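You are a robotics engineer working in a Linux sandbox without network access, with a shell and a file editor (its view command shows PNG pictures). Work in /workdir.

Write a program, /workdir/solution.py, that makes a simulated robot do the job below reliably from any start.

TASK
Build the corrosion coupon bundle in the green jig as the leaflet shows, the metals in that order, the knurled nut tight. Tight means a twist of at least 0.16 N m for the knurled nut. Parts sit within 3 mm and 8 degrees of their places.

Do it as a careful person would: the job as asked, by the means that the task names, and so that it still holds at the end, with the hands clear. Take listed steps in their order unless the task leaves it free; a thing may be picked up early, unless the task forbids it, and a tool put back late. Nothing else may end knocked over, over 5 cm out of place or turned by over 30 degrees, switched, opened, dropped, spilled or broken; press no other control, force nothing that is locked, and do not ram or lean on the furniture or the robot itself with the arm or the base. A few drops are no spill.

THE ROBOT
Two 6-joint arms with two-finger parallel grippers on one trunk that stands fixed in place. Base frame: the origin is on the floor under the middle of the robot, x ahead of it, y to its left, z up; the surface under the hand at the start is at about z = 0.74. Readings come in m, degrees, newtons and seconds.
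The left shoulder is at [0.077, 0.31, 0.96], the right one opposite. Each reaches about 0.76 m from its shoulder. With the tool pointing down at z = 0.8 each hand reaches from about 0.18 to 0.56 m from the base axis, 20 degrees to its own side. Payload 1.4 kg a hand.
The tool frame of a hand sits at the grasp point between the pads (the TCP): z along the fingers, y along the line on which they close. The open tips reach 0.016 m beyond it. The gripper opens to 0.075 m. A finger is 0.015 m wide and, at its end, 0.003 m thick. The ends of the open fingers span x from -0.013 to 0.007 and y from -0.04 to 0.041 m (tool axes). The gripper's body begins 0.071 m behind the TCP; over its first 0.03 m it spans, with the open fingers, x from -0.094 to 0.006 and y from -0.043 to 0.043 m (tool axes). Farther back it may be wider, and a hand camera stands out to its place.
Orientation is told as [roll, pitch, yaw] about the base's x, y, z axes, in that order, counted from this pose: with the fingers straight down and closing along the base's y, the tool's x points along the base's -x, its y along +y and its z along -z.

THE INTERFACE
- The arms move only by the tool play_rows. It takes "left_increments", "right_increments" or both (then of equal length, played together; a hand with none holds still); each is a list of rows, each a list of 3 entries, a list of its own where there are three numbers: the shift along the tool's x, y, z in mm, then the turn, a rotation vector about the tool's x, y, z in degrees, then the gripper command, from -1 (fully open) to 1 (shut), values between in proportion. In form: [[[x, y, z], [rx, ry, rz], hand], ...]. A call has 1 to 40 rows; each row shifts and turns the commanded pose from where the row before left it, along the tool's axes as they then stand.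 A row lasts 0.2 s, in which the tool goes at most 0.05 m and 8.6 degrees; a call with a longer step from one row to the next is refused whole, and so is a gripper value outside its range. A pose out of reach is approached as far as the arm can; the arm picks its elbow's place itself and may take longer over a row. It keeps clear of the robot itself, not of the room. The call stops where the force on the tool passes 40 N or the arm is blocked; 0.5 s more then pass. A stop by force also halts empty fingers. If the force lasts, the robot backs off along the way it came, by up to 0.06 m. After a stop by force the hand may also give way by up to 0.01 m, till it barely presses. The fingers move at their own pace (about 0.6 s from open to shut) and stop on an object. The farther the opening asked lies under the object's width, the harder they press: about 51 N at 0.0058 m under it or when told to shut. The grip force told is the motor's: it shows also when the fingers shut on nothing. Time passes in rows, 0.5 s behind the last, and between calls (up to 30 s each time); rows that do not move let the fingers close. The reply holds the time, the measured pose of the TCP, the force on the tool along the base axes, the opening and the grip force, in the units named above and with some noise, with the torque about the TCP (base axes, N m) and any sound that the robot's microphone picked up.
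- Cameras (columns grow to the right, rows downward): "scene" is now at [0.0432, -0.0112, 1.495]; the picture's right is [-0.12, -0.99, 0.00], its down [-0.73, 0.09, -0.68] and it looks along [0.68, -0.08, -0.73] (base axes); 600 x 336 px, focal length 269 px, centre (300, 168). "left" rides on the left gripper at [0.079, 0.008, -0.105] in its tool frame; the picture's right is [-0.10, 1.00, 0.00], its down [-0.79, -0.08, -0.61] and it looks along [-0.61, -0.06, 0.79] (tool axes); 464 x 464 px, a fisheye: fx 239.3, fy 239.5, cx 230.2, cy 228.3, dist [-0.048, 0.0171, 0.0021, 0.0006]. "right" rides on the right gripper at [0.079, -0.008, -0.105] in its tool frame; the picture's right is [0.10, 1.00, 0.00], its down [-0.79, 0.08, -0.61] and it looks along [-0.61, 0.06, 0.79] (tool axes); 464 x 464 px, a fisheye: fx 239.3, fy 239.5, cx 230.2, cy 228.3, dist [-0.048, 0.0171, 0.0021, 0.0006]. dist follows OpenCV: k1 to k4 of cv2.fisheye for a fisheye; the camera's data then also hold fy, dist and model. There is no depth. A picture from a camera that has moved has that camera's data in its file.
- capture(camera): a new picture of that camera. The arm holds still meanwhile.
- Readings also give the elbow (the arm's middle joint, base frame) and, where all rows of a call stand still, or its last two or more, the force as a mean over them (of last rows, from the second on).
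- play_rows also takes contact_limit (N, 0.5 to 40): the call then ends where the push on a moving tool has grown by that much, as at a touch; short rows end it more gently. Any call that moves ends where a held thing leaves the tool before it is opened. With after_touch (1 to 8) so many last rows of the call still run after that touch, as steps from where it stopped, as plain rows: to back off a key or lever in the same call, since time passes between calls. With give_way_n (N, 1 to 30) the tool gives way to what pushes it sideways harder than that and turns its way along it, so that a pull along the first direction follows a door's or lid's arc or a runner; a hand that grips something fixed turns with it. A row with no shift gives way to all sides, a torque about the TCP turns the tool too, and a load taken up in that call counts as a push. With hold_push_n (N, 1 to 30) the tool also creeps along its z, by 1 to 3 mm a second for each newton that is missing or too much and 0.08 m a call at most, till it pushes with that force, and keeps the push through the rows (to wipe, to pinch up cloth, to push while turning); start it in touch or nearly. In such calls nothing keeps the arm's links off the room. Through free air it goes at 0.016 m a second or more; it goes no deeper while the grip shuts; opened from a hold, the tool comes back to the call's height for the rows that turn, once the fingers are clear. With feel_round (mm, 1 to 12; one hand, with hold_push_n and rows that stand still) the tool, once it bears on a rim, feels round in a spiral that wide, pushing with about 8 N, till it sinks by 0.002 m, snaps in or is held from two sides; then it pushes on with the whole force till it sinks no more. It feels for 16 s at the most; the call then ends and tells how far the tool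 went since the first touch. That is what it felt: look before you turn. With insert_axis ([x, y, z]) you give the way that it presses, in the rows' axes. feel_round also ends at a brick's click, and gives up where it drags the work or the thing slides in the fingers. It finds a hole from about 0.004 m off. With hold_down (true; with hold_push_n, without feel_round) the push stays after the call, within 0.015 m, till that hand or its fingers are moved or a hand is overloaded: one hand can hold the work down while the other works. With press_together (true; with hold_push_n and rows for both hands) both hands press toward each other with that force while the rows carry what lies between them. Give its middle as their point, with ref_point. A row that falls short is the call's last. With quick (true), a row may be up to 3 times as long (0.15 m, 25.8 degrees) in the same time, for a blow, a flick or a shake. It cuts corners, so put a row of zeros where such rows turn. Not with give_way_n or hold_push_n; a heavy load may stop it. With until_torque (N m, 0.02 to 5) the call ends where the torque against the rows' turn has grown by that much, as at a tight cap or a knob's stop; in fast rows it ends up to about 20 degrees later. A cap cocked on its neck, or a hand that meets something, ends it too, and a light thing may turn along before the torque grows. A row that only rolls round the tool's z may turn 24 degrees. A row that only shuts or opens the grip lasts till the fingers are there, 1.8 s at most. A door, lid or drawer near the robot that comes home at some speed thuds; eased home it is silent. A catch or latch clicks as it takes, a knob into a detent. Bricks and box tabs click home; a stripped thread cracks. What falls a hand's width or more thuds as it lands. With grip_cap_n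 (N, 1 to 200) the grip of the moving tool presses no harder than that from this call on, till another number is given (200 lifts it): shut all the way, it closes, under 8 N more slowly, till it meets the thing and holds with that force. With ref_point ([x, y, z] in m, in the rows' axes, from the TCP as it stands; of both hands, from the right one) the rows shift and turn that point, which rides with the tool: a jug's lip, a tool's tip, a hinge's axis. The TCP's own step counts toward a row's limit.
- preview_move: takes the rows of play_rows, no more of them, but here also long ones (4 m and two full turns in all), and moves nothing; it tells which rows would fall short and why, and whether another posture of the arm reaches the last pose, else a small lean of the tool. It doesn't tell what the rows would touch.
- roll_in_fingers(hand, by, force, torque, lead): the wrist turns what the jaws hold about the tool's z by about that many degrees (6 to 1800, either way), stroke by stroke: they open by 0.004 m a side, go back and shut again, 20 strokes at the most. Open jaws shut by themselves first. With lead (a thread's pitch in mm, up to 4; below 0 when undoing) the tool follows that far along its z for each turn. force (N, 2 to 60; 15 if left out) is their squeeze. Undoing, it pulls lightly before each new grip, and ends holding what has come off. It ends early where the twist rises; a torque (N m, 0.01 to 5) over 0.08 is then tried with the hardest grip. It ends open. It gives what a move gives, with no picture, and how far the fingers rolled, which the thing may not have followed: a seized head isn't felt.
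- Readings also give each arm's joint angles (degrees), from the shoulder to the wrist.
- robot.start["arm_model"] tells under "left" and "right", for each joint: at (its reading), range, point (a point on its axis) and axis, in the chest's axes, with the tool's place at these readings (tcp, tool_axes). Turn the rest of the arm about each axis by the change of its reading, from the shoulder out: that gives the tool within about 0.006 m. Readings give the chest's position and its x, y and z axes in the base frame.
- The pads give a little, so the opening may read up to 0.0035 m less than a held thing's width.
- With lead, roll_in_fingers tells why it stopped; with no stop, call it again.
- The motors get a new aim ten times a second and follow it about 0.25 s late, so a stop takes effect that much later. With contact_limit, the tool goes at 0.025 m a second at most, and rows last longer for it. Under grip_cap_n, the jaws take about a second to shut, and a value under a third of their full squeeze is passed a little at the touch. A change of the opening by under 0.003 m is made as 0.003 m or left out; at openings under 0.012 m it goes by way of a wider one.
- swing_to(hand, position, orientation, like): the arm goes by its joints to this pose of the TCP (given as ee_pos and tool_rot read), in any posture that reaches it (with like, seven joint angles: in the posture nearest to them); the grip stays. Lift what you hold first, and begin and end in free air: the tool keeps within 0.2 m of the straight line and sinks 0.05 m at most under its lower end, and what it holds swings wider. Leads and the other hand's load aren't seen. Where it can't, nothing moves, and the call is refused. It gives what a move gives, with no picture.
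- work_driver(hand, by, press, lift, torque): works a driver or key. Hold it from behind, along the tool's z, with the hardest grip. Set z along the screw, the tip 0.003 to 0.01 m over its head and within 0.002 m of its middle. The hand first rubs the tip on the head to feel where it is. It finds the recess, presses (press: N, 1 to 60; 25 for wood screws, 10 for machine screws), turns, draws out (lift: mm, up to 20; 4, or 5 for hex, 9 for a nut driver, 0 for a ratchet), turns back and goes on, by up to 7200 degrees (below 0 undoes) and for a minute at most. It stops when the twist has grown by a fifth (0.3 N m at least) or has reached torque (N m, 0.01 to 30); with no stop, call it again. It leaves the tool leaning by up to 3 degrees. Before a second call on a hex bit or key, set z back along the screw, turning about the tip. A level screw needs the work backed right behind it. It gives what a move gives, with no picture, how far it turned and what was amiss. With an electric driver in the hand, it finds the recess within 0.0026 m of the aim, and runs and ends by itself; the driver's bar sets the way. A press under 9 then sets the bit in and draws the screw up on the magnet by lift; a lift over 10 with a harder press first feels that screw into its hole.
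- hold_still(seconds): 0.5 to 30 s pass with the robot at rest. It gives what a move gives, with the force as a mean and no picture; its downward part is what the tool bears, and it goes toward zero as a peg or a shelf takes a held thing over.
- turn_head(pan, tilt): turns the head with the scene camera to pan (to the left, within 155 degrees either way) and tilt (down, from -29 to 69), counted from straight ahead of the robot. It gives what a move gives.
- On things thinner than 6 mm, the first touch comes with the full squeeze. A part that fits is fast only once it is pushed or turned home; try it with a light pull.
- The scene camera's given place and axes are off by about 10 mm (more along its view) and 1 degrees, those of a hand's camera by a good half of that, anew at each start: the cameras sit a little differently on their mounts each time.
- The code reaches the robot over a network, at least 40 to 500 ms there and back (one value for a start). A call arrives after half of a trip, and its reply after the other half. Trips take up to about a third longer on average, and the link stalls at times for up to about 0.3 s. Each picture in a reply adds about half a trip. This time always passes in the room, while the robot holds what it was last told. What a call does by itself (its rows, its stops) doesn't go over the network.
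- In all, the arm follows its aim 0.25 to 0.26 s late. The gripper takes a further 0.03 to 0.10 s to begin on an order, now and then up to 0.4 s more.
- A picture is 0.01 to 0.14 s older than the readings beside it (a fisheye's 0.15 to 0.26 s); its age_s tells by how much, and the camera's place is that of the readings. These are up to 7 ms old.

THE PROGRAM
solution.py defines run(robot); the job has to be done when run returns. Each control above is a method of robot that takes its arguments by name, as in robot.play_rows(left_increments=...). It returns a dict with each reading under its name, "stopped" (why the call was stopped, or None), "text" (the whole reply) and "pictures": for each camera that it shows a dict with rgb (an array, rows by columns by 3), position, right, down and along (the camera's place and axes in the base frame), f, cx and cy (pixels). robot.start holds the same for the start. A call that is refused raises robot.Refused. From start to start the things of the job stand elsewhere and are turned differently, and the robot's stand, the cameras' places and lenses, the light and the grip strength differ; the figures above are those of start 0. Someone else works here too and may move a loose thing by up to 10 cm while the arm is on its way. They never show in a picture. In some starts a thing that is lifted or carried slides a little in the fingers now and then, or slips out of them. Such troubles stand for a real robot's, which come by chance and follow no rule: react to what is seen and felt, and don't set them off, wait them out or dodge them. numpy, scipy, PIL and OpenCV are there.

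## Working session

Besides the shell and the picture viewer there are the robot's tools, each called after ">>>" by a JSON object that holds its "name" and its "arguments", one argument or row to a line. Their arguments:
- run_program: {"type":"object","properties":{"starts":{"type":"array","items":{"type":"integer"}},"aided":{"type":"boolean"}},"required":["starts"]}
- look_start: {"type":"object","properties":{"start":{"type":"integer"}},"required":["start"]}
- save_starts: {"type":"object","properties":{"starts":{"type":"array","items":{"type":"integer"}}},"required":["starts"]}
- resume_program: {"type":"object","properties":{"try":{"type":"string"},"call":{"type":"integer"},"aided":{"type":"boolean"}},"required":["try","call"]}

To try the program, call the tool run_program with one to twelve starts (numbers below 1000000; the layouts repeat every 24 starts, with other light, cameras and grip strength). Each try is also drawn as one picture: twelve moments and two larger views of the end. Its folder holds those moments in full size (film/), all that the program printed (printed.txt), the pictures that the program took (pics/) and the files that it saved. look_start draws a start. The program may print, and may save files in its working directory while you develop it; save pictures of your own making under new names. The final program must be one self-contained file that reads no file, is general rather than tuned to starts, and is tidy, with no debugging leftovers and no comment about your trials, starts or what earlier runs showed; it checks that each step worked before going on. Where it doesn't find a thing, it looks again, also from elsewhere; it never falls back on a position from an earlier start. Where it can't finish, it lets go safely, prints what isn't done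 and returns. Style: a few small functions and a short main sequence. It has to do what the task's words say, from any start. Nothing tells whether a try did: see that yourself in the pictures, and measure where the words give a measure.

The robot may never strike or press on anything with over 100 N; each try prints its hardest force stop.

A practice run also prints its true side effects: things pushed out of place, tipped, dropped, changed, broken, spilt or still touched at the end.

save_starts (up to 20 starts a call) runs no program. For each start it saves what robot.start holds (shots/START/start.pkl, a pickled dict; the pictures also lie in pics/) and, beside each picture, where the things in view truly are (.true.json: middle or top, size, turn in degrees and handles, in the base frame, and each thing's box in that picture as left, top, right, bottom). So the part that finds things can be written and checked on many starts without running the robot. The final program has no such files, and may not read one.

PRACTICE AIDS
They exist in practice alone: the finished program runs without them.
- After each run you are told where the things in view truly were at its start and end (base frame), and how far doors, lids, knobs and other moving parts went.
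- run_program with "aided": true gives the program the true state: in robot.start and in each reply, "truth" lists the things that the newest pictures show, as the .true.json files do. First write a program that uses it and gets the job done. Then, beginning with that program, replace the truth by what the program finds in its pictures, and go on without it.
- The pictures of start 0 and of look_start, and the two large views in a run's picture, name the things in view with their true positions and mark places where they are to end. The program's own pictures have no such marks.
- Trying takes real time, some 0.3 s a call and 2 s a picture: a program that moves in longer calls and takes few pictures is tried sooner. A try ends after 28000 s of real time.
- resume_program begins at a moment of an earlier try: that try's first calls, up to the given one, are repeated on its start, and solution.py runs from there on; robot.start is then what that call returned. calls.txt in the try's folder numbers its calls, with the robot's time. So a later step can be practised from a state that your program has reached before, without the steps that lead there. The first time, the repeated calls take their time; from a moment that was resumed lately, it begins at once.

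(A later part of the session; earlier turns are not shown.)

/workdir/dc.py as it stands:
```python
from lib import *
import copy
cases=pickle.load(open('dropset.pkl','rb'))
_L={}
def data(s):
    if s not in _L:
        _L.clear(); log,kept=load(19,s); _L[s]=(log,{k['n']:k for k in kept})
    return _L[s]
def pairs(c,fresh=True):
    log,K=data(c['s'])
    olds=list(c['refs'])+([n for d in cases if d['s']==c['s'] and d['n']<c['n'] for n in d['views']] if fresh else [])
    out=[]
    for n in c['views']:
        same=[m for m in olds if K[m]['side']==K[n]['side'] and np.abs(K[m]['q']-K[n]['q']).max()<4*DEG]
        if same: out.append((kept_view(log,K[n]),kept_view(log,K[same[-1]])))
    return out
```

```bash
cd /workdir; for s in 49 50 51 54 57 61; do echo "=== $s"; grep -E "INJECT|STILL|SEARCH|FOUND|FERRY|put down|FAILED|BLOCKED|GONE|LOST|BROKEN|TROUBLE|Error" runs/022_start$s/notes.txt | cut -c1-260; done
```

```text
=== 49
[51] INJECT tie rod [   7.2 -121.1  201.3]
[83] STILL 0.36
[83] SEARCH [(np.float64(0.35), np.float64(0.75), array([ -33., -147.,   17.])), (np.float64(0.35), np.float64(0.6), array([ -33., -145.,   17.])), (np.float64(0.32), np.float64(0.6), array([ -33., -146.,   17.])), (np.float64(0.34), np.float64(0.53), array([ 
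[83] FOUND tie rod [ -33.4 -147.    17.3] axis [-93. -36.  -5.] true-est tie r [0.4 0.  0.7] tilt 94
[83] FERRY tie rod [  10.4 -130.1   19.4] right 43 lean/yaw/end [42.  21.1  0. ] 6 False
[100] put down [-0.9  2.   1.3 -2.   8.2 -1.1] 4.6 [  1.   0. 100.]
[145] BLOCKED [ 4.   2.1 -0.3]
[149] BLOCKED [ 3.5  1.7 -0.4]
[391] GONE aluminium coupon [  5.9 292.9  23.8] 0.4158415841584158
[422] STILL 0.86
[422] FOUND aluminium coupon [  5.9 292.9  25.3] axis [  0.   0. 100.] true-est alumi [0.1 0.1 0.7] tilt 0
[442] FERRY spacer [127.3   7.7  -0. ] left 33 lean/yaw/end [ 39. -30.   0.] 14 True
[454] INJECT spacer [-14.  -29.4 155.4]
[485] STILL 0.27
[485] SEARCH [(np.float64(0.44), np.float64(0.81), array([187., -37.,   5.])), (np.float64(0.39), np.float64(0.84), array([-6., 13., 26.])), (np.float64(0.46), np.float64(0.61), array([185., -36.,   8.])), (np.float64(0.36), np.float64(0.6), array([13., 23., 6
[485] FOUND spacer [187.3 -37.2   5.1] axis [ 44. -90.   5.] true-est space [-1.3  0.2  0.9] tilt 90
[485] FAILED spacer Trouble('the spacer lies where the fingers cannot take it')
[496] INJECT end plate [  11.2 -143.2  152.5]
[528] STILL 0.16
[528] SEARCH [(np.float64(0.55), np.float64(0.89), array([  80., -154.,    3.])), (np.float64(0.56), np.float64(0.87), array([  80., -154.,    3.])), (np.float64(0.56), np.float64(0.87), array([  80., -154.,    2.])), (np.float64(0.56), np.float64(0.85), array
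[528] FOUND end plate [  80.2 -154.2    2.5] axis [  8.   2. 100.] true-est end p [-0.2  0.2  0.5] tilt 4
[528] FERRY end plate [  80.1 -154.2    1. ] right 24 lean/yaw/end [15.  39.4  0. ] 25 True
[549] put down [ -0.8  -1.7   0.4 -10.    3.8  -6.3] 6.1 [  0.   1. 100.]
[583] INJECT knurled nut [ -35.7 -203.   165.4]
[615] STILL 0.08
[615] SEARCH [(np.float64(0.3), np.float64(0.82), array([-6., 10., 34.])), (np.float64(0.31), np.float64(0.49), array([-15., -37.,  45.])), (np.float32(0.18), np.float64(0.78), array([-8., 14., 26.])), (np.float64(0.3), np.float64(0.44), array([  1., -20.,  73
[615] FOUND knurled nut [-6.2 10.3 33.5] axis [-95.   1. -32.] true-est coppe [  1.4 -10.2  -2.1] tilt 0
[615] FAILED knurled nut Trouble('the knurled nut lies where the fingers cannot take it')
[617] TROUBLE dev stop
=== 50
[71] INJECT end plate [ -5.9   0.5 150.6]
[103] STILL 0.22
[103] SEARCH [(np.float64(0.49), np.float64(0.78), array([ -3., -78.,   3.])), (np.float64(0.49), np.float64(0.72), array([ -3., -79.,   3.])), (np.float64(0.49), np.float64(0.72), array([ -3., -79.,   3.])), (np.float64(0.47), np.float64(0.72), array([ -3., -
[103] FOUND end plate [ -2.6 -78.4   2.7] axis [  1.  -9. 100.] true-est end p [ 0.6  0.4 -0.7] tilt 180
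[103] FERRY end plate [ -2.7 -78.3   1.2] right 13 lean/yaw/end [12.  87.6  0. ] 51 True
[148] STILL 0.5
[148] SEARCH [(np.float64(0.5), np.float64(0.77), array([ -3., -78.,   3.])), (np.float64(0.49), np.float64(0.75), array([ -3., -79.,   5.])), (np.float64(0.48), np.float64(0.74), array([ -3., -79.,   3.])), (np.float64(0.45), np.float64(0.6), array([ -4., -80
[148] FOUND end plate [ -2.8 -78.4   1.5] axis [  0.   0. 100.] true-est end p [0.8 0.4 0.5] tilt 180
[152] GONE end plate [ -1.7 -69.9  -0.2] 0.3684210526315789
[184] STILL 0.46
[184] SEARCH [(np.float64(0.51), np.float64(0.77), array([ -3., -78.,   3.])), (np.float64(0.51), np.float64(0.72), array([ -3., -79.,   3.])), (np.float64(0.51), np.float64(0.72), array([ -3., -79.,   3.])), (np.float64(0.49), np.float64(0.72), array([ -3., -
[184] FOUND end plate [ -2.8 -78.4   1.5] axis [  0.   0. 100.] true-est end p [0.8 0.4 0.5] tilt 180
[188] GONE end plate [ -1.7 -69.7  -0.2] 0.34210526315789475
[220] STILL 0.43
[220] SEARCH [(np.float64(0.49), np.float64(0.77), array([ -3., -78.,   3.])), (np.float64(0.48), np.float64(0.76), array([ -3., -78.,   3.])), (np.float64(0.49), np.float64(0.73), array([ -3., -79.,   3.])), (np.float64(0.49), np.float64(0.72), array([ -3., -
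[220] FOUND end plate [ -2.7 -78.4   1.5] axis [  0.   0. 100.] true-est end p [0.7 0.4 0.5] tilt 180
[224] GONE end plate [ -1.7 -69.4  -0.4] 0.42105263157894735
[256] STILL 0.45
[256] SEARCH [(np.float64(0.48), np.float64(0.77), array([ -3., -78.,   3.])), (np.float64(0.47), np.float64(0.76), array([ -3., -78.,   3.])), (np.float64(0.48), np.float64(0.73), array([ -3., -79.,   3.])), (np.float64(0.43), np.float64(0.71), array([ -4., -
[256] FOUND end plate [ -2.7 -78.5   2.8] axis [  2.  -9. 100.] true-est end p [ 0.7  0.5 -0.8] tilt 180
[256] FERRY end plate [ -2.7 -78.4   1.3] right 13 lean/yaw/end [12.  87.8  0. ] 51 True
[266] GONE end plate [ -1.5 -68.6  -0.8] 0.4473684210526316
[298] STILL 0.39
[298] SEARCH [(np.float64(0.48), np.float64(0.77), array([ -3., -78.,   3.])), (np.float64(0.49), np.float64(0.73), array([ -3., -79.,   3.])), (np.float64(0.43), np.float64(0.63), array([ -3., -79.,   3.])), (np.float64(0.45), np.float64(0.57), array([ -4., -
[298] FOUND end plate [ -2.7 -78.5   2.8] axis [  2. -10. 100.] true-est end p [ 0.7  0.5 -0.8] tilt 180
[298] FERRY end plate [ -2.7 -78.3   1.3] right 13 lean/yaw/end [12.  87.7  0. ] 51 True
[302] GONE end plate [ -1.5 -69.   -2.4] 0.3508771929824561
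[334] STILL 0.43
[334] SEARCH [(np.float64(0.52), np.float64(0.77), array([ -3., -78.,   3.])), (np.float64(0.51), np.float64(0.7), array([ -3., -79.,   3.])), (np.float64(0.5), np.float64(0.7), array([ -3., -79.,   3.])), (np.float64(0.4), np.float64(0.68), array([ -3., -79.,
[334] FOUND end plate [ -2.8 -78.4   1.5] axis [  0.   0. 100.] true-est end p [0.8 0.4 0.5] tilt 180
[338] GONE end plate [ -1.7 -70.   -0.2] 0.42105263157894735
[370] STILL 0.45
[370] SEARCH [(np.float64(0.47), np.float64(0.77), array([ -3., -78.,   3.])), (np.float64(0.48), np.float64(0.73), array([ -3., -79.,   3.])), (np.float64(0.48), np.float64(0.73), array([ -3., -79.,   3.])), (np.float64(0.29), np.float64(0.47), array([  1., -
[370] FOUND end plate [ -2.6 -78.5   2.7] axis [  2.  -9. 100.] true-est end p [ 0.6  0.5 -0.7] tilt 180
[370] FERRY end plate [ -2.6 -78.3   1.2] right 13 lean/yaw/end [12.  87.7  0. ] 51 True
[374] GONE end plate [ -1.5 -77.    1.5] 0.18691588785046728
[406] STILL 0.59
[406] SEARCH [(np.float64(0.49), np.float64(0.74), array([ -3., -78.,   3.])), (np.float64(0.49), np.float64(0.72), array([ -3., -79.,   3.])), (np.float64(0.49), np.float64(0.72), array([ -3., -79.,   3.])), (np.float64(0.48), np.float64(0.72), array([ -3., -
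[406] FOUND end plate [ -2.8 -78.5   1.5] axis [  0.   0. 100.] true-est end p [0.8 0.5 0.5] tilt 180
[410] GONE end plate [ -1.7 -69.7  -0.2] 0.37719298245614036
[442] STILL 0.46
[442] SEARCH [(np.float64(0.49), np.float64(0.77), array([ -3., -78.,   3.])), (np.float64(0.49), np.float64(0.72), array([ -3., -79.,   3.])), (np.float64(0.49), np.float64(0.71), array([ -3., -79.,   3.])), (np.float64(0.47), np.float64(0.74), array([ -3., -
[442] FOUND end plate [ -2.7 -78.4   1.5] axis [  0.   0. 100.] true-est end p [0.7 0.4 0.5] tilt 180
[446] GONE end plate [ -1.9 -69.5  -0.3] 0.42105263157894735
[478] STILL 0.44
[478] SEARCH [(np.float64(0.48), np.float64(0.77), array([ -3., -78.,   3.])), (np.float64(0.49), np.float64(0.73), array([ -3., -79.,   3.])), (np.float64(0.49), np.float64(0.72), array([ -3., -79.,   3.])), (np.float64(0.32), np.float64(0.54), array([ -5., -
[478] FOUND end plate [ -2.8 -78.5   2.7] axis [  1. -11.  99.] true-est end p [ 0.8  0.5 -0.7] tilt 180
[478] FERRY end plate [ -2.9 -78.3   1.2] right 13 lean/yaw/end [12.  87.7  0. ] 51 True
[489] BROKEN OFF stopped in row 6 (right hand): the force on the tool passed its limit at 44 N (the readings are from after the stop); the commanded pose is now the measured one [  9.9 -58.1  42.9] [ 31.1  68.   45.6  61.8  90.1 -56.3]
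[523] STILL 0.45
[523] SEARCH [(np.float64(0.5), np.float64(0.71), array([ -3., -79.,   4.])), (np.float64(0.48), np.float64(0.69), array([ -4., -80.,   7.])), (np.float64(0.5), np.float64(0.56), array([ -4., -80.,   8.])), (np.float64(0.31), np.float64(0.49), array([  3., -80
[523] FOUND end plate [ -3.2 -78.9   1.5] axis [  0.   0. 100.] true-est end p [1.2 0.9 0.5] tilt 180
[527] GONE end plate [ -1.6 -69.6  -0.2] 0.3684210526315789
[559] STILL 0.46
[559] SEARCH [(np.float64(0.51), np.float64(0.77), array([ -3., -78.,   3.])), (np.float64(0.52), np.float64(0.73), array([ -3., -78.,   3.])), (np.float64(0.49), np.float64(0.71), array([ -3., -79.,   3.])), (np.float64(0.45), np.float64(0.68), array([ -4., -
[559] FOUND end plate [ -2.7 -78.5   1.5] axis [  0.   0. 100.] true-est end p [0.7 0.5 0.5] tilt 180
[563] GONE end plate [ -1.7 -69.9  -0.2] 0.39473684210526316
[595] STILL 0.48
[595] SEARCH [(np.float64(0.49), np.float64(0.78), array([ -3., -78.,   3.])), (np.float64(0.45), np.float64(0.72), array([ -3., -79.,   5.])), (np.float64(0.47), np.float64(0.6), array([ -4., -80.,   8.])), (np.float64(0.46), np.float64(0.6), array([ -4., -80
[595] FOUND end plate [ -2.6 -78.4   1.5] axis [  0.   0. 100.] true-est end p [0.6 0.4 0.5] tilt 180
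[595] FAILED end plate Trouble('the end plate could not be brought to the jig')
[629] INJECT copper coupon [  8.8 177.2 153.2]
[660] STILL 0.33
[660] SEARCH [(np.float64(0.54), np.float64(0.81), array([ 25., 196.,  24.])), (np.float64(0.53), np.float64(0.81), array([ 25., 196.,  23.])), (np.float64(0.53), np.float64(0.8), array([ 25., 196.,  23.])), (np.float64(0.53), np.float64(0.8), array([ 25., 196
[660] FOUND copper coupon [ 25.1 195.6  23.5] axis [25. 16. 95.] true-est coppe [-0.1  0.4 -0.5] tilt 163
[660] FERRY copper coupon [ 24.7 195.3  22.1] left 22 lean/yaw/end [ 6. 32.  0.] 25 True
[683] put down [ 0.9  2.6  1.5  8.9 -1.4  2.5] 6.7 [  1.  -1. 100.]
[839] INJECT iron coupon [  9.2 159.5 149.9]
[870] STILL 0.29
[870] SEARCH [(np.float64(0.61), np.float64(0.84), array([ 36., 157.,  15.])), (np.float64(0.61), np.float64(0.84), array([ 36., 157.,  15.])), (np.float64(0.59), np.float64(0.84), array([ 36., 157.,  15.])), (np.float64(0.52), np.float64(0.85), array([ 36., 1
[870] FOUND iron coupon [ 35.7 156.6  14.6] axis [  0.   0. 100.] true-est iron  [ 0.3 -0.6  1.4] tilt 180
[870] FERRY iron coupon [ 35.7 156.6  13.1] left 37 lean/yaw/end [  3.  -35.8   0. ] 51 True
[889] put down [-1.9  1.9  0.1  8.5  7.3 -2.3] 6.9 [  1.  -1. 100.]
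[983] INJECT spacer [ 132.  -256.4  157.5]
[1015] STILL 0.0
[1015] SEARCH [(np.float64(0.43), np.float64(0.93), array([ 228., -297.,    5.])), (np.float64(0.37), np.float64(0.72), array([ 231., -298.,    5.])), (np.float64(0.32), np.float64(0.56), array([ 7., 32., 53.])), (np.float64(0.31), np.float64(0.56), array([-15
[1015] FOUND spacer [ 228.4 -297.2    4. ] axis [  0.   0. 100.] true-est space [1.6 0.2 0. ] tilt 0
[1015] FERRY spacer [ 228.4 -297.2    0. ] right 45 lean/yaw/end [51.  -0.8  0. ] 14 True
[1037] put down [  2.9   1.6  -2.5  11.6 -18.3 -10.2] 6.1 [ -2.  -1. 100.]
[1072] INJECT end plate [   5.6 -182.6  149.6]
[1104] STILL 0.21
[1104] SEARCH [(np.float64(0.58), np.float64(0.86), array([   4., -210.,   14.])), (np.float64(0.59), np.float64(0.84), array([   4., -210.,   16.])), (np.float64(0.59), np.float64(0.83), array([   4., -210.,   16.])), (np.float64(0.53), np.float64(0.9), array
[1104] FOUND end plate [   4.3 -210.5   14.4] axis [  0.   0. 100.] true-est end p [-0.3 -0.5  1.6] tilt 180
[1104] FAILED end plate Trouble('the end plate lies where the fingers cannot take it')
[1132] TROUBLE dev stop
=== 51
[53] INJECT tie rod [-13.   -5.8 211.8]
[85] STILL 0.43
[85] SEARCH [(np.float64(0.32), np.float64(0.68), array([  63., -167.,   11.])), (np.float64(0.32), np.float64(0.68), array([  64., -168.,   11.])), (np.float64(0.31), np.float64(0.65), array([  63., -167.,   12.])), (np.float64(0.33), np.float64(0.61), array(
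[85] FOUND tie rod [  63.3 -167.4   11.1] axis [ 79. -56. -24.] true-est tie r [-0.3 -1.6  1.9] tilt 103
[85] FERRY tie rod [  26.2 -140.9   22.3] right 136 lean/yaw/end [ 18.  -35.5   0. ] 6 True
[107] put down [ 0.3 -1.8  2.9 -6.5  5.1 -7.8] 5.8 [  2. 100.  -1.]
[112] GONE tie rod [-169.   -68.4    0. ] 0.3548387096774194
[143] STILL 0.32
[143] SEARCH [(np.float64(0.35), np.float64(0.72), array([-168.,  -61.,    5.])), (np.float64(0.35), np.float64(0.71), array([-168.,  -61.,    5.])), (np.float64(0.34), np.float64(0.72), array([-168.,  -61.,    5.])), (np.float64(0.35), np.float64(0.69), array
[143] FOUND tie rod [-168.4  -61.4    4.8] axis [  1. 100.  -5.] true-est tie r [-0.6 -0.6  0.2] tilt 93
[143] FERRY tie rod [-168.6 -108.3    7.3] left 39 lean/yaw/end [ 42.  -90.3   0. ] 6 True
[166] put down [-0.8  1.2 -6.   7.   3.6 -3.9] 4.5 [ -0.  -0. 100.]
[252] INJECT copper coupon [ 10.4 172.9 154.3]
[283] STILL 0.27
[283] SEARCH [(np.float64(0.57), np.float64(0.78), array([ 12., 206.,  16.])), (np.float64(0.57), np.float64(0.74), array([ 13., 206.,  15.])), (np.float64(0.57), np.float64(0.71), array([ 12., 206.,  16.])), (np.float64(0.46), np.float64(0.73), array([ 12., 2
[283] FOUND copper coupon [ 12.4 205.7  15.6] axis [  0.   0. 100.] true-est coppe [0.6 0.3 0.4] tilt 0
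[283] FERRY copper coupon [ 12.4 205.7  14.1] left 19 lean/yaw/end [  6.  -95.6   0. ] 51 True
[306] put down [-2.3  0.7 -0.5  6.4  6.4  0.9] 8.5 [  1.  -1. 100.]
[342] INJECT spacer [-122.2    6.   153.3]
[373] STILL 0.07
[373] SEARCH [(np.float64(0.44), np.float64(0.71), array([-115.,   -3.,    7.])), (np.float64(0.42), np.float64(0.58), array([-115.,   -4.,    6.])), (np.float64(0.38), np.float64(0.62), array([-15., -15.,  30.])), (np.float64(0.38), np.float64(0.57), array([ 
[373] FOUND spacer [-115.4   -2.8    7.2] axis [ 84. -55.   1.] true-est space [-0.6 -0.2 -1.2] tilt 90
[373] FERRY spacer [-118.8   -0.6    7.1] left 29 lean/yaw/end [ 21.  -33.3   0. ] 14 True
[390] put down [-1.6 -0.4  8.6  4.4 -1.8 -5.6] 5.7 [-31. -33. -89.]
[429] INJECT lead coupon [  4.1  97.8 150.3]
[460] STILL 0.22
[460] SEARCH [(np.float64(0.48), np.float64(0.92), array([72., 32.,  3.])), (np.float64(0.48), np.float64(0.92), array([72., 32.,  3.])), (np.float64(0.48), np.float64(0.92), array([72., 32.,  3.])), (np.float64(0.48), np.float64(0.92), array([72., 32.,  3.]))
[460] FOUND lead coupon [72.4 31.9  2.9] axis [  6.   5. 100.] true-est lead  [-0.4  0.1  0.1] tilt 176
[460] FAILED lead coupon Trouble('the lead coupon lies where the fingers cannot take it')
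[475] INJECT spacer [-12.   -5.6 150.4]
[506] STILL 0.06
[506] SEARCH [(np.float64(0.61), np.float64(0.94), array([-29., -31.,  24.])), (np.float64(0.45), np.float64(0.78), array([21.,  7., 24.])), (np.float64(0.4), np.float64(0.79), array([-8., 17., 33.])), (np.float64(0.38), np.float64(0.65), array([-16., -14.,  3
[506] FOUND spacer [-29.3 -30.8  24.2] axis [  0.   0. 100.] true-est space [ 0.3 -0.2 -0.2] tilt 0
[506] FERRY spacer [-29.3 -30.8  20.2] left 28 lean/yaw/end [  -3. -105.    0.] 14 True
[528] put down [-1.2  3.1 -1.8 12.6  1.  -4.3] 5.0 [  0.  -1. 100.]
[566] BLOCKED [ 0.2  0.2 -0.4]
[570] BLOCKED [ 0.5 -0.7 -0.5]
[581] BLOCKED [ 3.4 -1.8 -0.7]
[621] BLOCKED [ 7.1  5.6 -0.1]
[628] BROKEN OFF stopped in row 7 (right hand): the force on the tool changed by as much as was asked; the commanded pose now lies on the row's line, as far along as the tool got [-5.  -3.  98.3] [38.9 57.2 51.6 43.8 90.6  3.5]
[634] GONE iron coupon [  6. 177.  24.] 0.42105263157894735
[665] STILL 0.35
[665] SEARCH [(np.float64(0.42), np.float64(0.89), array([  4., 177.,  28.])), (np.float64(0.43), np.float64(0.83), array([  4., 177.,  28.])), (np.float64(0.43), np.float64(0.83), array([  4., 177.,  28.])), (np.float64(0.37), np.float64(0.83), array([  4., 1
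[665] FOUND iron coupon [  4.2 176.7  27.9] axis [-49.  -3.  87.] true-est iron  [-0.2 -0.7  0.1] tilt 29
[665] FERRY iron coupon [  5.  176.8  26.6] left 17 lean/yaw/end [6.  6.4 0. ] 25 False
[677] INJECT iron coupon [-55.5  58.9 152.1]
[708] STILL 0.22
[708] SEARCH [(np.float64(0.63), np.float64(0.9), array([-98., 112.,   1.])), (np.float64(0.63), np.float64(0.9), array([-98., 112.,   1.])), (np.float64(0.63), np.float64(0.9), array([-98., 112.,   1.])), (np.float64(0.62), np.float64(0.9), array([-98., 112.,
[708] FOUND iron coupon [-98.4 112.4   1.5] axis [  0.   0. 100.] true-est iron  [-0.6 -0.4  0.5] tilt 0
[830] FAILED knurled nut Trouble('the knurled nut lies where the fingers cannot take it')
[832] TROUBLE dev stop
=== 54
[51] INJECT tie rod [ -2.9  -5.3 169. ]
[83] STILL 0.55
[83] SEARCH [(np.float64(0.37), np.float64(0.7), array([166.,  94.,   4.])), (np.float64(0.37), np.float64(0.7), array([166.,  94.,   4.])), (np.float64(0.36), np.float64(0.72), array([166.,  94.,   4.])), (np.float64(0.37), np.float64(0.7), array([166.,  94.,
[83] FOUND tie rod [166.1  94.    3.8] axis [-54.  84.  -5.] true-est tie r [-1.1 -0.   1.2] tilt 93
[83] FERRY tie rod [191.7  54.7   6.2] left 45 lean/yaw/end [ 48. -57.   0.] 6 True
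[92] GONE tie rod [190.   52.    7.8] 0.40350877192982454
[123] STILL 0.67
[123] FOUND tie rod [166.1  92.2   3.3] axis [-51.  86. -10.] true-est tie r [-1.1  1.8  1.7] tilt 93
[123] FAILED tie rod Trouble('the tie rod lies where the fingers cannot take it')
[123] TROUBLE no rod
=== 57
[51] INJECT tie rod [  15.2 -122.9  201.4]
[83] STILL 0.56
[83] FOUND tie rod [   6. -125.   50.] axis [  0.   0. 100.] true-est tie r [-41. -25. -32.] tilt 94
[122] STILL 0.56
[122] FOUND tie rod [   6. -125.   50.] axis [  0.   0. 100.] true-est tie r [-41. -25. -32.] tilt 94
[161] STILL 0.55
[161] FOUND tie rod [   6. -125.   50.] axis [  0.   0. 100.] true-est tie r [-41. -25. -32.] tilt 94
[200] STILL 0.57
[200] FOUND tie rod [   6. -125.   50.] axis [  0.   0. 100.] true-est tie r [-41. -25. -32.] tilt 94
[239] STILL 0.57
[239] FOUND tie rod [   6. -125.   50.] axis [  0.   0. 100.] true-est tie r [-41. -25. -32.] tilt 94
[278] STILL 0.56
[278] FOUND tie rod [   6. -125.   50.] axis [  0.   0. 100.] true-est tie r [-41. -25. -32.] tilt 94
[317] STILL 0.57
[317] FOUND tie rod [   6. -125.   50.] axis [  0.   0. 100.] true-est tie r [-41. -25. -32.] tilt 94
[356] STILL 0.55
[356] SEARCH [(np.float64(0.32), np.float64(0.69), array([ -36., -150.,   18.])), (np.float64(0.3), np.float64(0.67), array([ -35., -149.,   18.])), (np.float64(0.31), np.float64(0.62), array([ -35., -150.,   17.])), (np.float64(0.32), np.float64(0.59), array(
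[356] FOUND tie rod [ -35.6 -150.    18.2] axis [-100.   -8.   -0.] true-est tie r [ 0.6  0.  -0.2] tilt 94
[356] FERRY tie rod [  11.2 -146.2   18.3] right 33 lean/yaw/end [39.   4.7  0. ] 6 False
[373] put down [ 0.2  0.7 -1.1 -2.4 -2.  -1.2] 5.9 [ -0.  -0. 100.]
[379] GONE tie rod [-159.9  119.9    0. ] 0.4444444444444444
[411] STILL 0.87
[411] FOUND tie rod [-159.8  119.8   47. ] axis [  0.  -0. 100.] true-est tie r [-0.2 -0.8 -0. ] tilt 0
[475] INJECT spacer [  86.  -126.2  157.8]
[507] STILL 0.0
[507] SEARCH [(np.float64(0.53), np.float64(0.95), array([  98., -170.,    3.])), (np.float64(0.51), np.float64(0.95), array([  98., -170.,    3.])), (np.float64(0.48), np.float64(0.69), array([15., 13., 29.])), (np.float64(0.35), np.float64(0.69), array([ 6.,
[507] FOUND spacer [  98.  -170.3    4. ] axis [  0.   0. 100.] true-est space [-0.   0.3  0. ] tilt 0
[535] FERRY copper coupon [  6. 235.  24.] left 105 lean/yaw/end [  6. -90.   0.] 51 False
[545] INJECT copper coupon [-110.   158.7  151.4]
[576] STILL 0.16
[576] SEARCH [(np.float64(0.5), np.float64(0.95), array([-77., 174.,   1.])), (np.float64(0.5), np.float64(0.84), array([-77., 174.,   1.])), (np.float64(0.42), np.float64(0.91), array([-77., 174.,   2.])), (np.float64(0.38), np.float64(0.92), array([-77., 174
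[576] FOUND copper coupon [-76.6 173.6   1.5] axis [  0.   0. 100.] true-est coppe [-0.4  0.4  0.5] tilt 180
[677] FERRY brass coupon [  6. 351.  24.] left 107 lean/yaw/end [  6. -90.   0.] 51 False
[693] put down [-0.8  0.9  1.9  4.   0.2  0.4] 5.1 [  0.   0. 100.]
[722] FERRY spacer [-75.2 407.1  -0. ] left 0 lean/yaw/end [6. 0. 0.] 14 True
[733] INJECT spacer [-131.3  162.   150.3]
[764] STILL 0.0
[764] SEARCH [(np.float64(0.57), np.float64(0.94), array([-109.,  208.,    5.])), (np.float64(0.38), np.float64(0.75), array([-12.,  15.,  45.])), (np.float64(0.36), np.float64(0.67), array([-10., -11.,  39.])), (np.float64(0.35), np.float64(0.69), array([-13.
[764] FOUND spacer [-109.5  207.6    4. ] axis [  0.   0. 100.] true-est space [-0.5  0.4  0. ] tilt 0
[812] FERRY spacer [ -7.3 445.6  -0. ] left 0 lean/yaw/end [6. 0. 0.] 14 True
[832] put down [-1.3  1.2  0.6  0.9 -1.   3.8] 8.7 [ -0.   0. 100.]
[856] FERRY aluminium coupon [  6. 293.  24.] left 106 lean/yaw/end [  6. -90.   0.] 51 False
[873] put down [-0.2  0.7  2.1  3.8  3.   3.2] 5.3 [  0.   0. 100.]
[896] FERRY spacer [132.8  94.4  -0.1] right 41 lean/yaw/end [39. 15.  0.] 14 True
[914] put down [  2.4   1.3  -0.2   1.8 -11.1 -15.1] 6.2 [ -1.  -0. 100.]
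[957] BLOCKED [ 0.3  0.6 -0.4]
[966] BROKEN OFF stopped in row 3 (right hand): the force on the tool changed by as much as was asked; the commanded pose now lies on the row's line, as far along as the tool got [ 0.6  1.2 99.9] [23.9 56.1 51.8 62.6 92.1 25.3]
[978] INJECT knurled nut [ -2.    0.3 151.4]
[1010] STILL 0.04
[1010] SEARCH [(np.float64(0.57), np.float64(0.94), array([-41., -70.,   7.])), (np.float64(0.57), np.float64(0.94), array([-41., -70.,   7.])), (np.float64(0.55), np.float64(0.94), array([-41., -70.,   7.])), (np.float64(0.56), np.float64(0.69), array([-41., 
[1010] FOUND knurled nut [-41.2 -69.5   6.5] axis [  0.   0. 100.] true-est knurl [ 0.2 -0.5 -0.5] tilt 0
[1035] TROUBLE dev stop
=== 61
[51] INJECT tie rod [  9.7 -93.3 204.7]
[83] STILL 0.58
[83] FOUND tie rod [   6. -125.   50.] axis [  0.   0. 100.] true-est end p [  0.  -60.   21.5] tilt 0
[124] STILL 0.57
[124] FOUND tie rod [   6. -125.   50.] axis [  0.   0. 100.] true-est end p [  0.  -60.   21.5] tilt 0
[165] STILL 0.57
[165] FOUND tie rod [   6. -125.   50.] axis [  0.   0. 100.] true-est end p [  0.  -60.   21.5] tilt 0
[206] STILL 0.56
[206] FOUND tie rod [   6. -125.   50.] axis [  0.   0. 100.] true-est end p [  0.  -60.   21.5] tilt 0
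[247] STILL 0.57
[247] FOUND tie rod [   6. -125.   50.] axis [  0.   0. 100.] true-est end p [  0.  -60.   21.5] tilt 0
[286] STILL 0.53
[286] SEARCH [(np.float64(0.35), np.float64(0.64), array([ -47., -105.,   17.])), (np.float64(0.34), np.float64(0.65), array([ -48., -105.,   16.])), (np.float64(0.31), np.float64(0.51), array([ -46., -105.,   15.])), (np.float64(0.32), np.float64(0.48), array
[286] FOUND tie rod [ -47.3 -105.    16.7] axis [-94. -31. -11.] true-est tie r [-0.7 -0.   0.3] tilt 96
[286] FERRY tie rod [ -3.  -90.2  21.9] right 40 lean/yaw/end [45.  18.5  0. ] 6 False
[295] BROKEN OFF stopped in row 4 (right hand): the held thing left the tool; the commanded pose is now the measured one [ -65.5 -111.4  134.9] [ 11.6   3.  135.4  -5.5  83.7  -5.4]
[295] LOST tie rod 0.0 [ -65.5 -111.4  134.9]
[327] STILL 0.28
[327] SEARCH [(np.float64(0.33), np.float64(0.7), array([-62., -77.,   4.])), (np.float64(0.32), np.float64(0.64), array([-62., -79.,   6.])), (np.float64(0.3), np.float64(0.63), array([-62., -77.,   2.])), (np.float64(0.31), np.float64(0.61), array([-62., -77
[327] FOUND tie rod [-62.2 -77.1   3.6] axis [-95. -32.  -5.] true-est tie r [ 0.2 -0.9  1.4] tilt 93
[327] FERRY tie rod [-17.7 -62.1   6.1] right 36 lean/yaw/end [42.  18.6  0. ] 6 True
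[333] BROKEN OFF stopped in row 1 (right hand): the force on the tool passed its limit at 51 N (the readings are from after the stop); the commanded pose is now the measured one [-82.8 -85.6  16.6] [ 18.2  26.6 146.8 -42.   89.6   0.4]
[366] STILL 0.44
[366] SEARCH [(np.float64(0.33), np.float64(0.59), array([-55., -75.,   3.])), (np.float64(0.33), np.float64(0.59), array([-55., -75.,   3.])), (np.float64(0.31), np.float64(0.59), array([-55., -75.,   3.])), (np.float64(0.31), np.float64(0.59), array([-55., -
[366] FOUND tie rod [-54.9 -74.8   3. ] axis [-95. -30.  -5.] true-est tie r [-1.1 -1.2  2. ] tilt 93
[366] FERRY tie rod [-10.2 -60.5   5.5] right 37 lean/yaw/end [42.  17.8  0. ] 6 True
[383] put down [-4.6  0.3  4.4 -3.1 18.9 -4.1] 5.2 [ -1.  -2. 100.]
[421] INJECT end plate [   4.  -132.9  151. ]
[453] STILL 0.3
[453] SEARCH [(np.float64(0.57), np.float64(0.8), array([   5., -165.,   14.])), (np.float64(0.57), np.float64(0.78), array([   5., -165.,   14.])), (np.float64(0.57), np.float64(0.77), array([   5., -165.,   14.])), (np.float64(0.48), np.float64(0.89), array(
[453] FOUND end plate [   5.1 -164.9   14.4] axis [  0.   0. 100.] true-est end p [-0.1 -0.1  1.6] tilt 0
[453] FAILED end plate Trouble('the end plate lies where the fingers cannot take it')
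[465] INJECT spacer [ -6.7   0.6 146.1]
[497] STILL 0.03
[497] SEARCH [(np.float64(0.42), np.float64(0.83), array([-337.,   -5.,    5.])), (np.float64(0.43), np.float64(0.63), array([ 6., 79.,  9.])), (np.float64(0.32), np.float64(0.64), array([  35., -169.,   18.])), (np.float64(0.39), np.float64(0.45), array([ 6.,
[497] FOUND spacer [-337.    -5.4    5.4] axis [-95.   1.  30.] true-est space [276.  -50.6  -1.4] tilt 0
[497] FERRY spacer [-333.2   -5.5    4.2] right 17 lean/yaw/end [ 6.  -0.5  0. ] 14 True
[498] BROKEN OFF 0.054, -0.3091, 1.2219]
[499] BROKEN OFF : [0.0551, -0.3081, 1.222]
[500] BROKEN OFF : [0.0541, -0.309, 1.2221]
[500] FAILED spacer Trouble('the right arm was stopped on its way')
[502] FERRY copper coupon [  6. 235.  24.] left 106 lean/yaw/end [  6. -90.   0.] 51 False
[523] put down [ 1.2 -1.3  2.4  1.2 -8.3 -1.1] 7.3 [ -1.  -0. 100.]
[536] BROKEN OFF stopped in row 6 (right hand): the held thing left the tool; the commanded pose is now the measured one [-143.2   98.4   36.1] [42.8 45.  87.7 39.5 92.1 43.1]
[536] LOST copper coupon 39.6 [-143.2   98.4   36.1]
[568] STILL 0.85
[568] FOUND copper coupon [-143.8   98.1    1.2] axis [  0.   0. 100.] true-est coppe [ 0.8 -2.1  0.8] tilt 0
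[601] INJECT spacer [-62.3 -57.4 147.6]
[633] STILL 0.37
[633] SEARCH [(np.float64(0.46), np.float64(0.8), array([ 8., 18., 26.])), (np.float64(0.42), np.float64(0.68), array([-54., -47.,   8.])), (np.float64(0.37), np.float64(0.6), array([-10.,   4.,  31.])), (np.float64(0.44), np.float64(0.44), array([ 5., 77.,  8
[633] FOUND spacer [ 8.  17.7 25.7] axis [94.  0. 33.] true-est coppe [ -5.7 -17.7  -2.9] tilt 0
[703] FERRY brass coupon [  6. 351.  24.] left 107 lean/yaw/end [  6. -90.   0.] 51 False
[719] put down [ 1.2  1.3  2.7  9.5 -4.3  1.5] 10.3 [ -0.  -1. 100.]
[748] GONE spacer [ 84.8 386.6   0.7] 0.30303030303030304
[779] STILL 0.94
[779] FOUND spacer [ 84.8 386.6   4.7] axis [ -0.  -0. 100.] true-est alumi [-78.8 -93.6  23.8] tilt 0
[820] INJECT iron coupon [  1.5 168.8 158.1]
[852] STILL 0.24
[852] SEARCH [(np.float64(0.52), np.float64(0.86), array([ 16., 203.,  14.])), (np.float64(0.52), np.float64(0.84), array([ 15., 203.,  15.])), (np.float64(0.51), np.float64(0.84), array([ 15., 203.,  15.])), (np.float64(0.49), np.float64(0.84), array([ 15., 2
[852] FOUND iron coupon [ 15.6 203.3  14.4] axis [  0.   0. 100.] true-est iron  [ 0.4 -0.3  1.6] tilt 180
[852] FAILED iron coupon Trouble('the iron coupon lies where the fingers cannot take it')
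[879] BLOCKED [ 6.9 -6.9  0.5]
[892] FERRY aluminium coupon [  6. 293.  24.] left 106 lean/yaw/end [  6. -90.   0.] 51 False
[909] put down [ 1.3  3.1  1.8  6.8 -1.6  3.7] 5.9 [ -0.  -0. 100.]
[934] FERRY spacer [-333.2   -5.5    4.2] right 17 lean/yaw/end [ 6.  -0.5  0. ] 14 True
[935] BROKEN OFF .0541, -0.3098, 1.2219]
[936] BROKEN OFF : [0.0558, -0.3062, 1.2232]
[937] BROKEN OFF  [0.055, -0.3081, 1.2221]
[937] FAILED spacer Trouble('the right arm was stopped on its way')
[961] FAILED knurled nut Trouble('the knurled nut lies where the fingers cannot take it')
[963] TROUBLE dev stop
```

```bash
cd /workdir && grep -E "stock" runs/022_start51/notes.txt; grep -E "stock" runs/022_start61/notes.txt; ls runs/022_start51 runs/022_start61; cat tp.py; tail -30 runs/022_start51/notes.txt | cut -c1-200
```

```text
[42] stock spacer [-141.1   11.8   -0. ]
[42] stock spacer [-114.2  184.9    0. ]
[42] stock spacer [-89.1 -28.4  -0.1]
[42] stock spacer [-41.5  62.1  -0. ]
[42] stock spacer [ 154.6 -217.9   -0.1]
[42] stock knurled nut [271.7 138.9  -0. ]
[42] stock spacer [-139.2 -293.4    0. ]
[42] stock spacer [-188.2  290.3    0. ]
[42] stock spacer [-83.6 368.   -0. ]
[42] stock spacer [-61.  -56.8  -0. ]
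[42] stock spacer [ 85.6 386.1   0. ]
[42] stock spacer [81.4 46.4 -0.1]
[42] stock spacer [  6.5 -74.5   0.2]
[42] stock knurled nut [ 271.5 -231.3   -0.1]
runs/022_start51:
calls.txt
cp_193.pkl
cp_218.pkl
cp_241.pkl
cp_330.pkl
cp_418.pkl
cp_42.pkl
cp_462.pkl
cp_552.pkl
cp_596.pkl
cp_631.pkl
cp_733.pkl
cp_759.pkl
cp_784.pkl
cp_808.pkl
cp_830.pkl
cp_832.pkl
film
film.png
first_views.pkl
log.pkl
notes.txt
pics
printed.txt
solution.py

runs/022_start61:
calls.txt
cp_410.pkl
cp_42.pkl
cp_455.pkl
cp_502.pkl
cp_590.pkl
cp_658.pkl
cp_680.pkl
cp_703.pkl
cp_743.pkl
cp_806.pkl
cp_854.pkl
cp_892.pkl
cp_934.pkl
cp_939.pkl
cp_961.pkl
cp_963.pkl
film
film.png
first_views.pkl
log.pkl
notes.txt
pics
printed.txt
solution.py
from dc import *
import time,sys
def make(n,place): return (Rod if 'rod' in n else Spacer if n=='spacer' else Nut if 'nut' in n else Plate)(place,np.pi/2,n)
def state(s):
    f=sorted(glob.glob(f'runs/020_start{s}/cp_*.pkl'),key=lambda f:int(f.split('_')[-1][:-4]))[0]
    arms,kit,steps,w=restore(f,None); return arms,kit
def show(plan,part,t):
    if plan.cost==np.inf: return 'NONE %.0fs'%t
    T=plan.T; s='%s c%.0f lean %.0f yaw %.0f roll %.0f span %.0f %s'%(plan.arm.side[0],plan.cost,np.degrees(np.arctan2(-T[2,0],-T[2,2])),np.degrees(np.arctan2(-T[0,1],T[1,1])),np.degrees(np.arcsin(T[2,1])),plan.span/MM,'L' if plan.lands else '-')
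    if plan.yaw is None:
        c,E=landing(plan.arm,KIT[0],part,inv(T)@part.P,plan.span,free_middle(plan.arm,KIT[0]))
        s+=' -> c%.0f lean %.0f yaw %.0f'%(c,np.degrees(np.arctan2(-E[2,0],-E[2,2])),np.degrees(np.arctan2(-E[0,1],E[1,1])))
    return s+' %.0fs'%t
KIT=[0]
def one(a):
    name,P,origin,s=a
    arms,kit=state(s); KIT[0]=kit
    kit.loose=[p for p in kit.loose if np.linalg.norm(p.P[:3,3]-origin)>0.008 and not isinstance(p,Ring) and (not isinstance(p,Rod))]
    part=make(name,(0,0,0)); part.rest_at(P); kit.loose.append(part); t=time.time()
    try: plan=best_plan(arms,kit,[part])
    except Trouble: plan=Plan(np.inf)
    return '%s %s t%.0f y%.0f %s'%(name[:6],np.round(part.middle()/MM),np.degrees(np.arccos(part.P[2,2])),np.degrees(np.arctan2(part.P[1,2],part.P[0,2])),show(plan,part,time.time()-t))
if __name__=='__main__':
    from multiprocessing import Pool
    if sys.argv[1]=='set':
        R=pickle.load(open('/tmp/R.pkl','rb'))
        bad=[9,16,31,37,40,42,46,71,72,76,80,11,54,27,19,26,53,47]
        jobs=[(cases[i]['name'],P,cases[i]['origin']*MM,0) for i,P,f,t in R if P is not None and i not in bad]
    else:
        jobs=[('tie rod',pose(turn(UP*y*DEG)@turn([0,93*DEG,0]),np.array(p)*MM-heading(y*DEG)*0.047+UP*0.007),ROD_STAND,s) for s,p in ((0,(-130,0,0)),(19,(110,-40,0)),(4,(-110,-130,0)),(4,(110,-90,0))) for y in range(0,360,30)]
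    with Pool(2) as p:
        for r in p.imap(one,jobs): print(r,flush=True)
[811] locate 0 0.93 [-2.7  2.   2.5 -0.9 -4.8  0.3] [5.  5.5 5.8] [0.3 0.2 0.2]
[811] fit end plate 0.86 [ 0.4 -0.1 -0.3 -0.1  2.3 -3.1]
[813] locate 0 0.88 [-0.6 -0.9 -0.6 -0.9 -2.3 -2. ] [2.2 2.2 2.3] [0.1 0.2 0.1]
[813] fit end plate 0.93 [ 0.5  0.  -0.4  0.5 -0.1  3.6]
[813] hover [  1.2   1.   -1.9  10.5 -11.6  -4.7]
[815] gripped 49.6 4.7 [   6.5 -247.1   20.6] [   6.  -242.1   23.4]
[816] locate 0 0.87 [ 0.   1.3  0.8  1.7 -3.   2.5] [1.3 1.4 1.4] [0.2 0.2 0.1]
[816] fit end plate 0.95 [-1.2 -0.  -0.   2.3  8.3 -3.1]
[816] hold 0.95 [ 2.8 -0.  13.8] true-est end p [-0.7  0.3  0.7] tilt 0
[819] locate 0 0.86 [ 1.7 -3.8 -1.4 -1.7  1.4 -6.3] [3.5 3.9 4.6] [0.4 0.1 0.1]
[819] fit end plate 0.9 [ 0.   0.  -0.  -1.   4.7 -0.6]
[819] hold 0.9 [ 2.8 -0.  13.8] true-est end p [ 0.3 -0.7  0.4] tilt 1
[819] fit rod tip 0.96 [-0.2  0.2 -0.   1.1  0.  -0. ]
[821] locate 0 0.83 [ 1.5 -2.1 -1.5 -1.5  4.3 -5.6] [1.6 1.6 1.7] [0.2 0.1 0.1]
[821] fit end plate 0.89 [ 0.1 -0.   0.   2.   0.8 -2.3]
[821] hold 0.89 [ 2.7 -0.  13.9] true-est end p [ 0.4 -0.6 -0.1] tilt 1
[821] over [ 4.8 -1.5  0.6] [ 3.1 -1.7 -7.1]
[823] locate 0 0.92 [ 0.5 -0.5 -0.4  2.7 -1.7  1.6] [1.4 1.3 1.4] [0.2 0.1 0.1]
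[823] fit end plate 0.92 [-0.   0.   0.   1.1 -4.1 -0.2]
[823] hold 0.92 [ 2.7 -0.  13.9] true-est end p [-0.2 -0.8 -0.6] tilt 0
[823] over [-0.6  0.7  3.1] [-1.9  1.8 -2.7]
[826] entered 0 [ 0.3  0.3 -5.7] 1.1
[827] lowered [ 0.4 -1.7 83.7] 1.3 83 -0.1
[830] locate 0 0.87 [-0.8  0.7  0.6  1.5 -0.7  2.6] [1.8 1.9 2.1] [0.3 0.1 0.1]
[830] fit end plate 0.85 [ 0.3  0.2 -0.2 -0.7  3.3  4.1]
[830] SEATED end plate 0.85 true-est end p [-0.3 -0.2  0.7] tilt 0
[830] CHECKPOINT 1828
[830] FAILED knurled nut Trouble('the knurled nut lies where the fingers cannot take it')
[832] CHECKPOINT 1846
[832] TROUBLE dev stop
```

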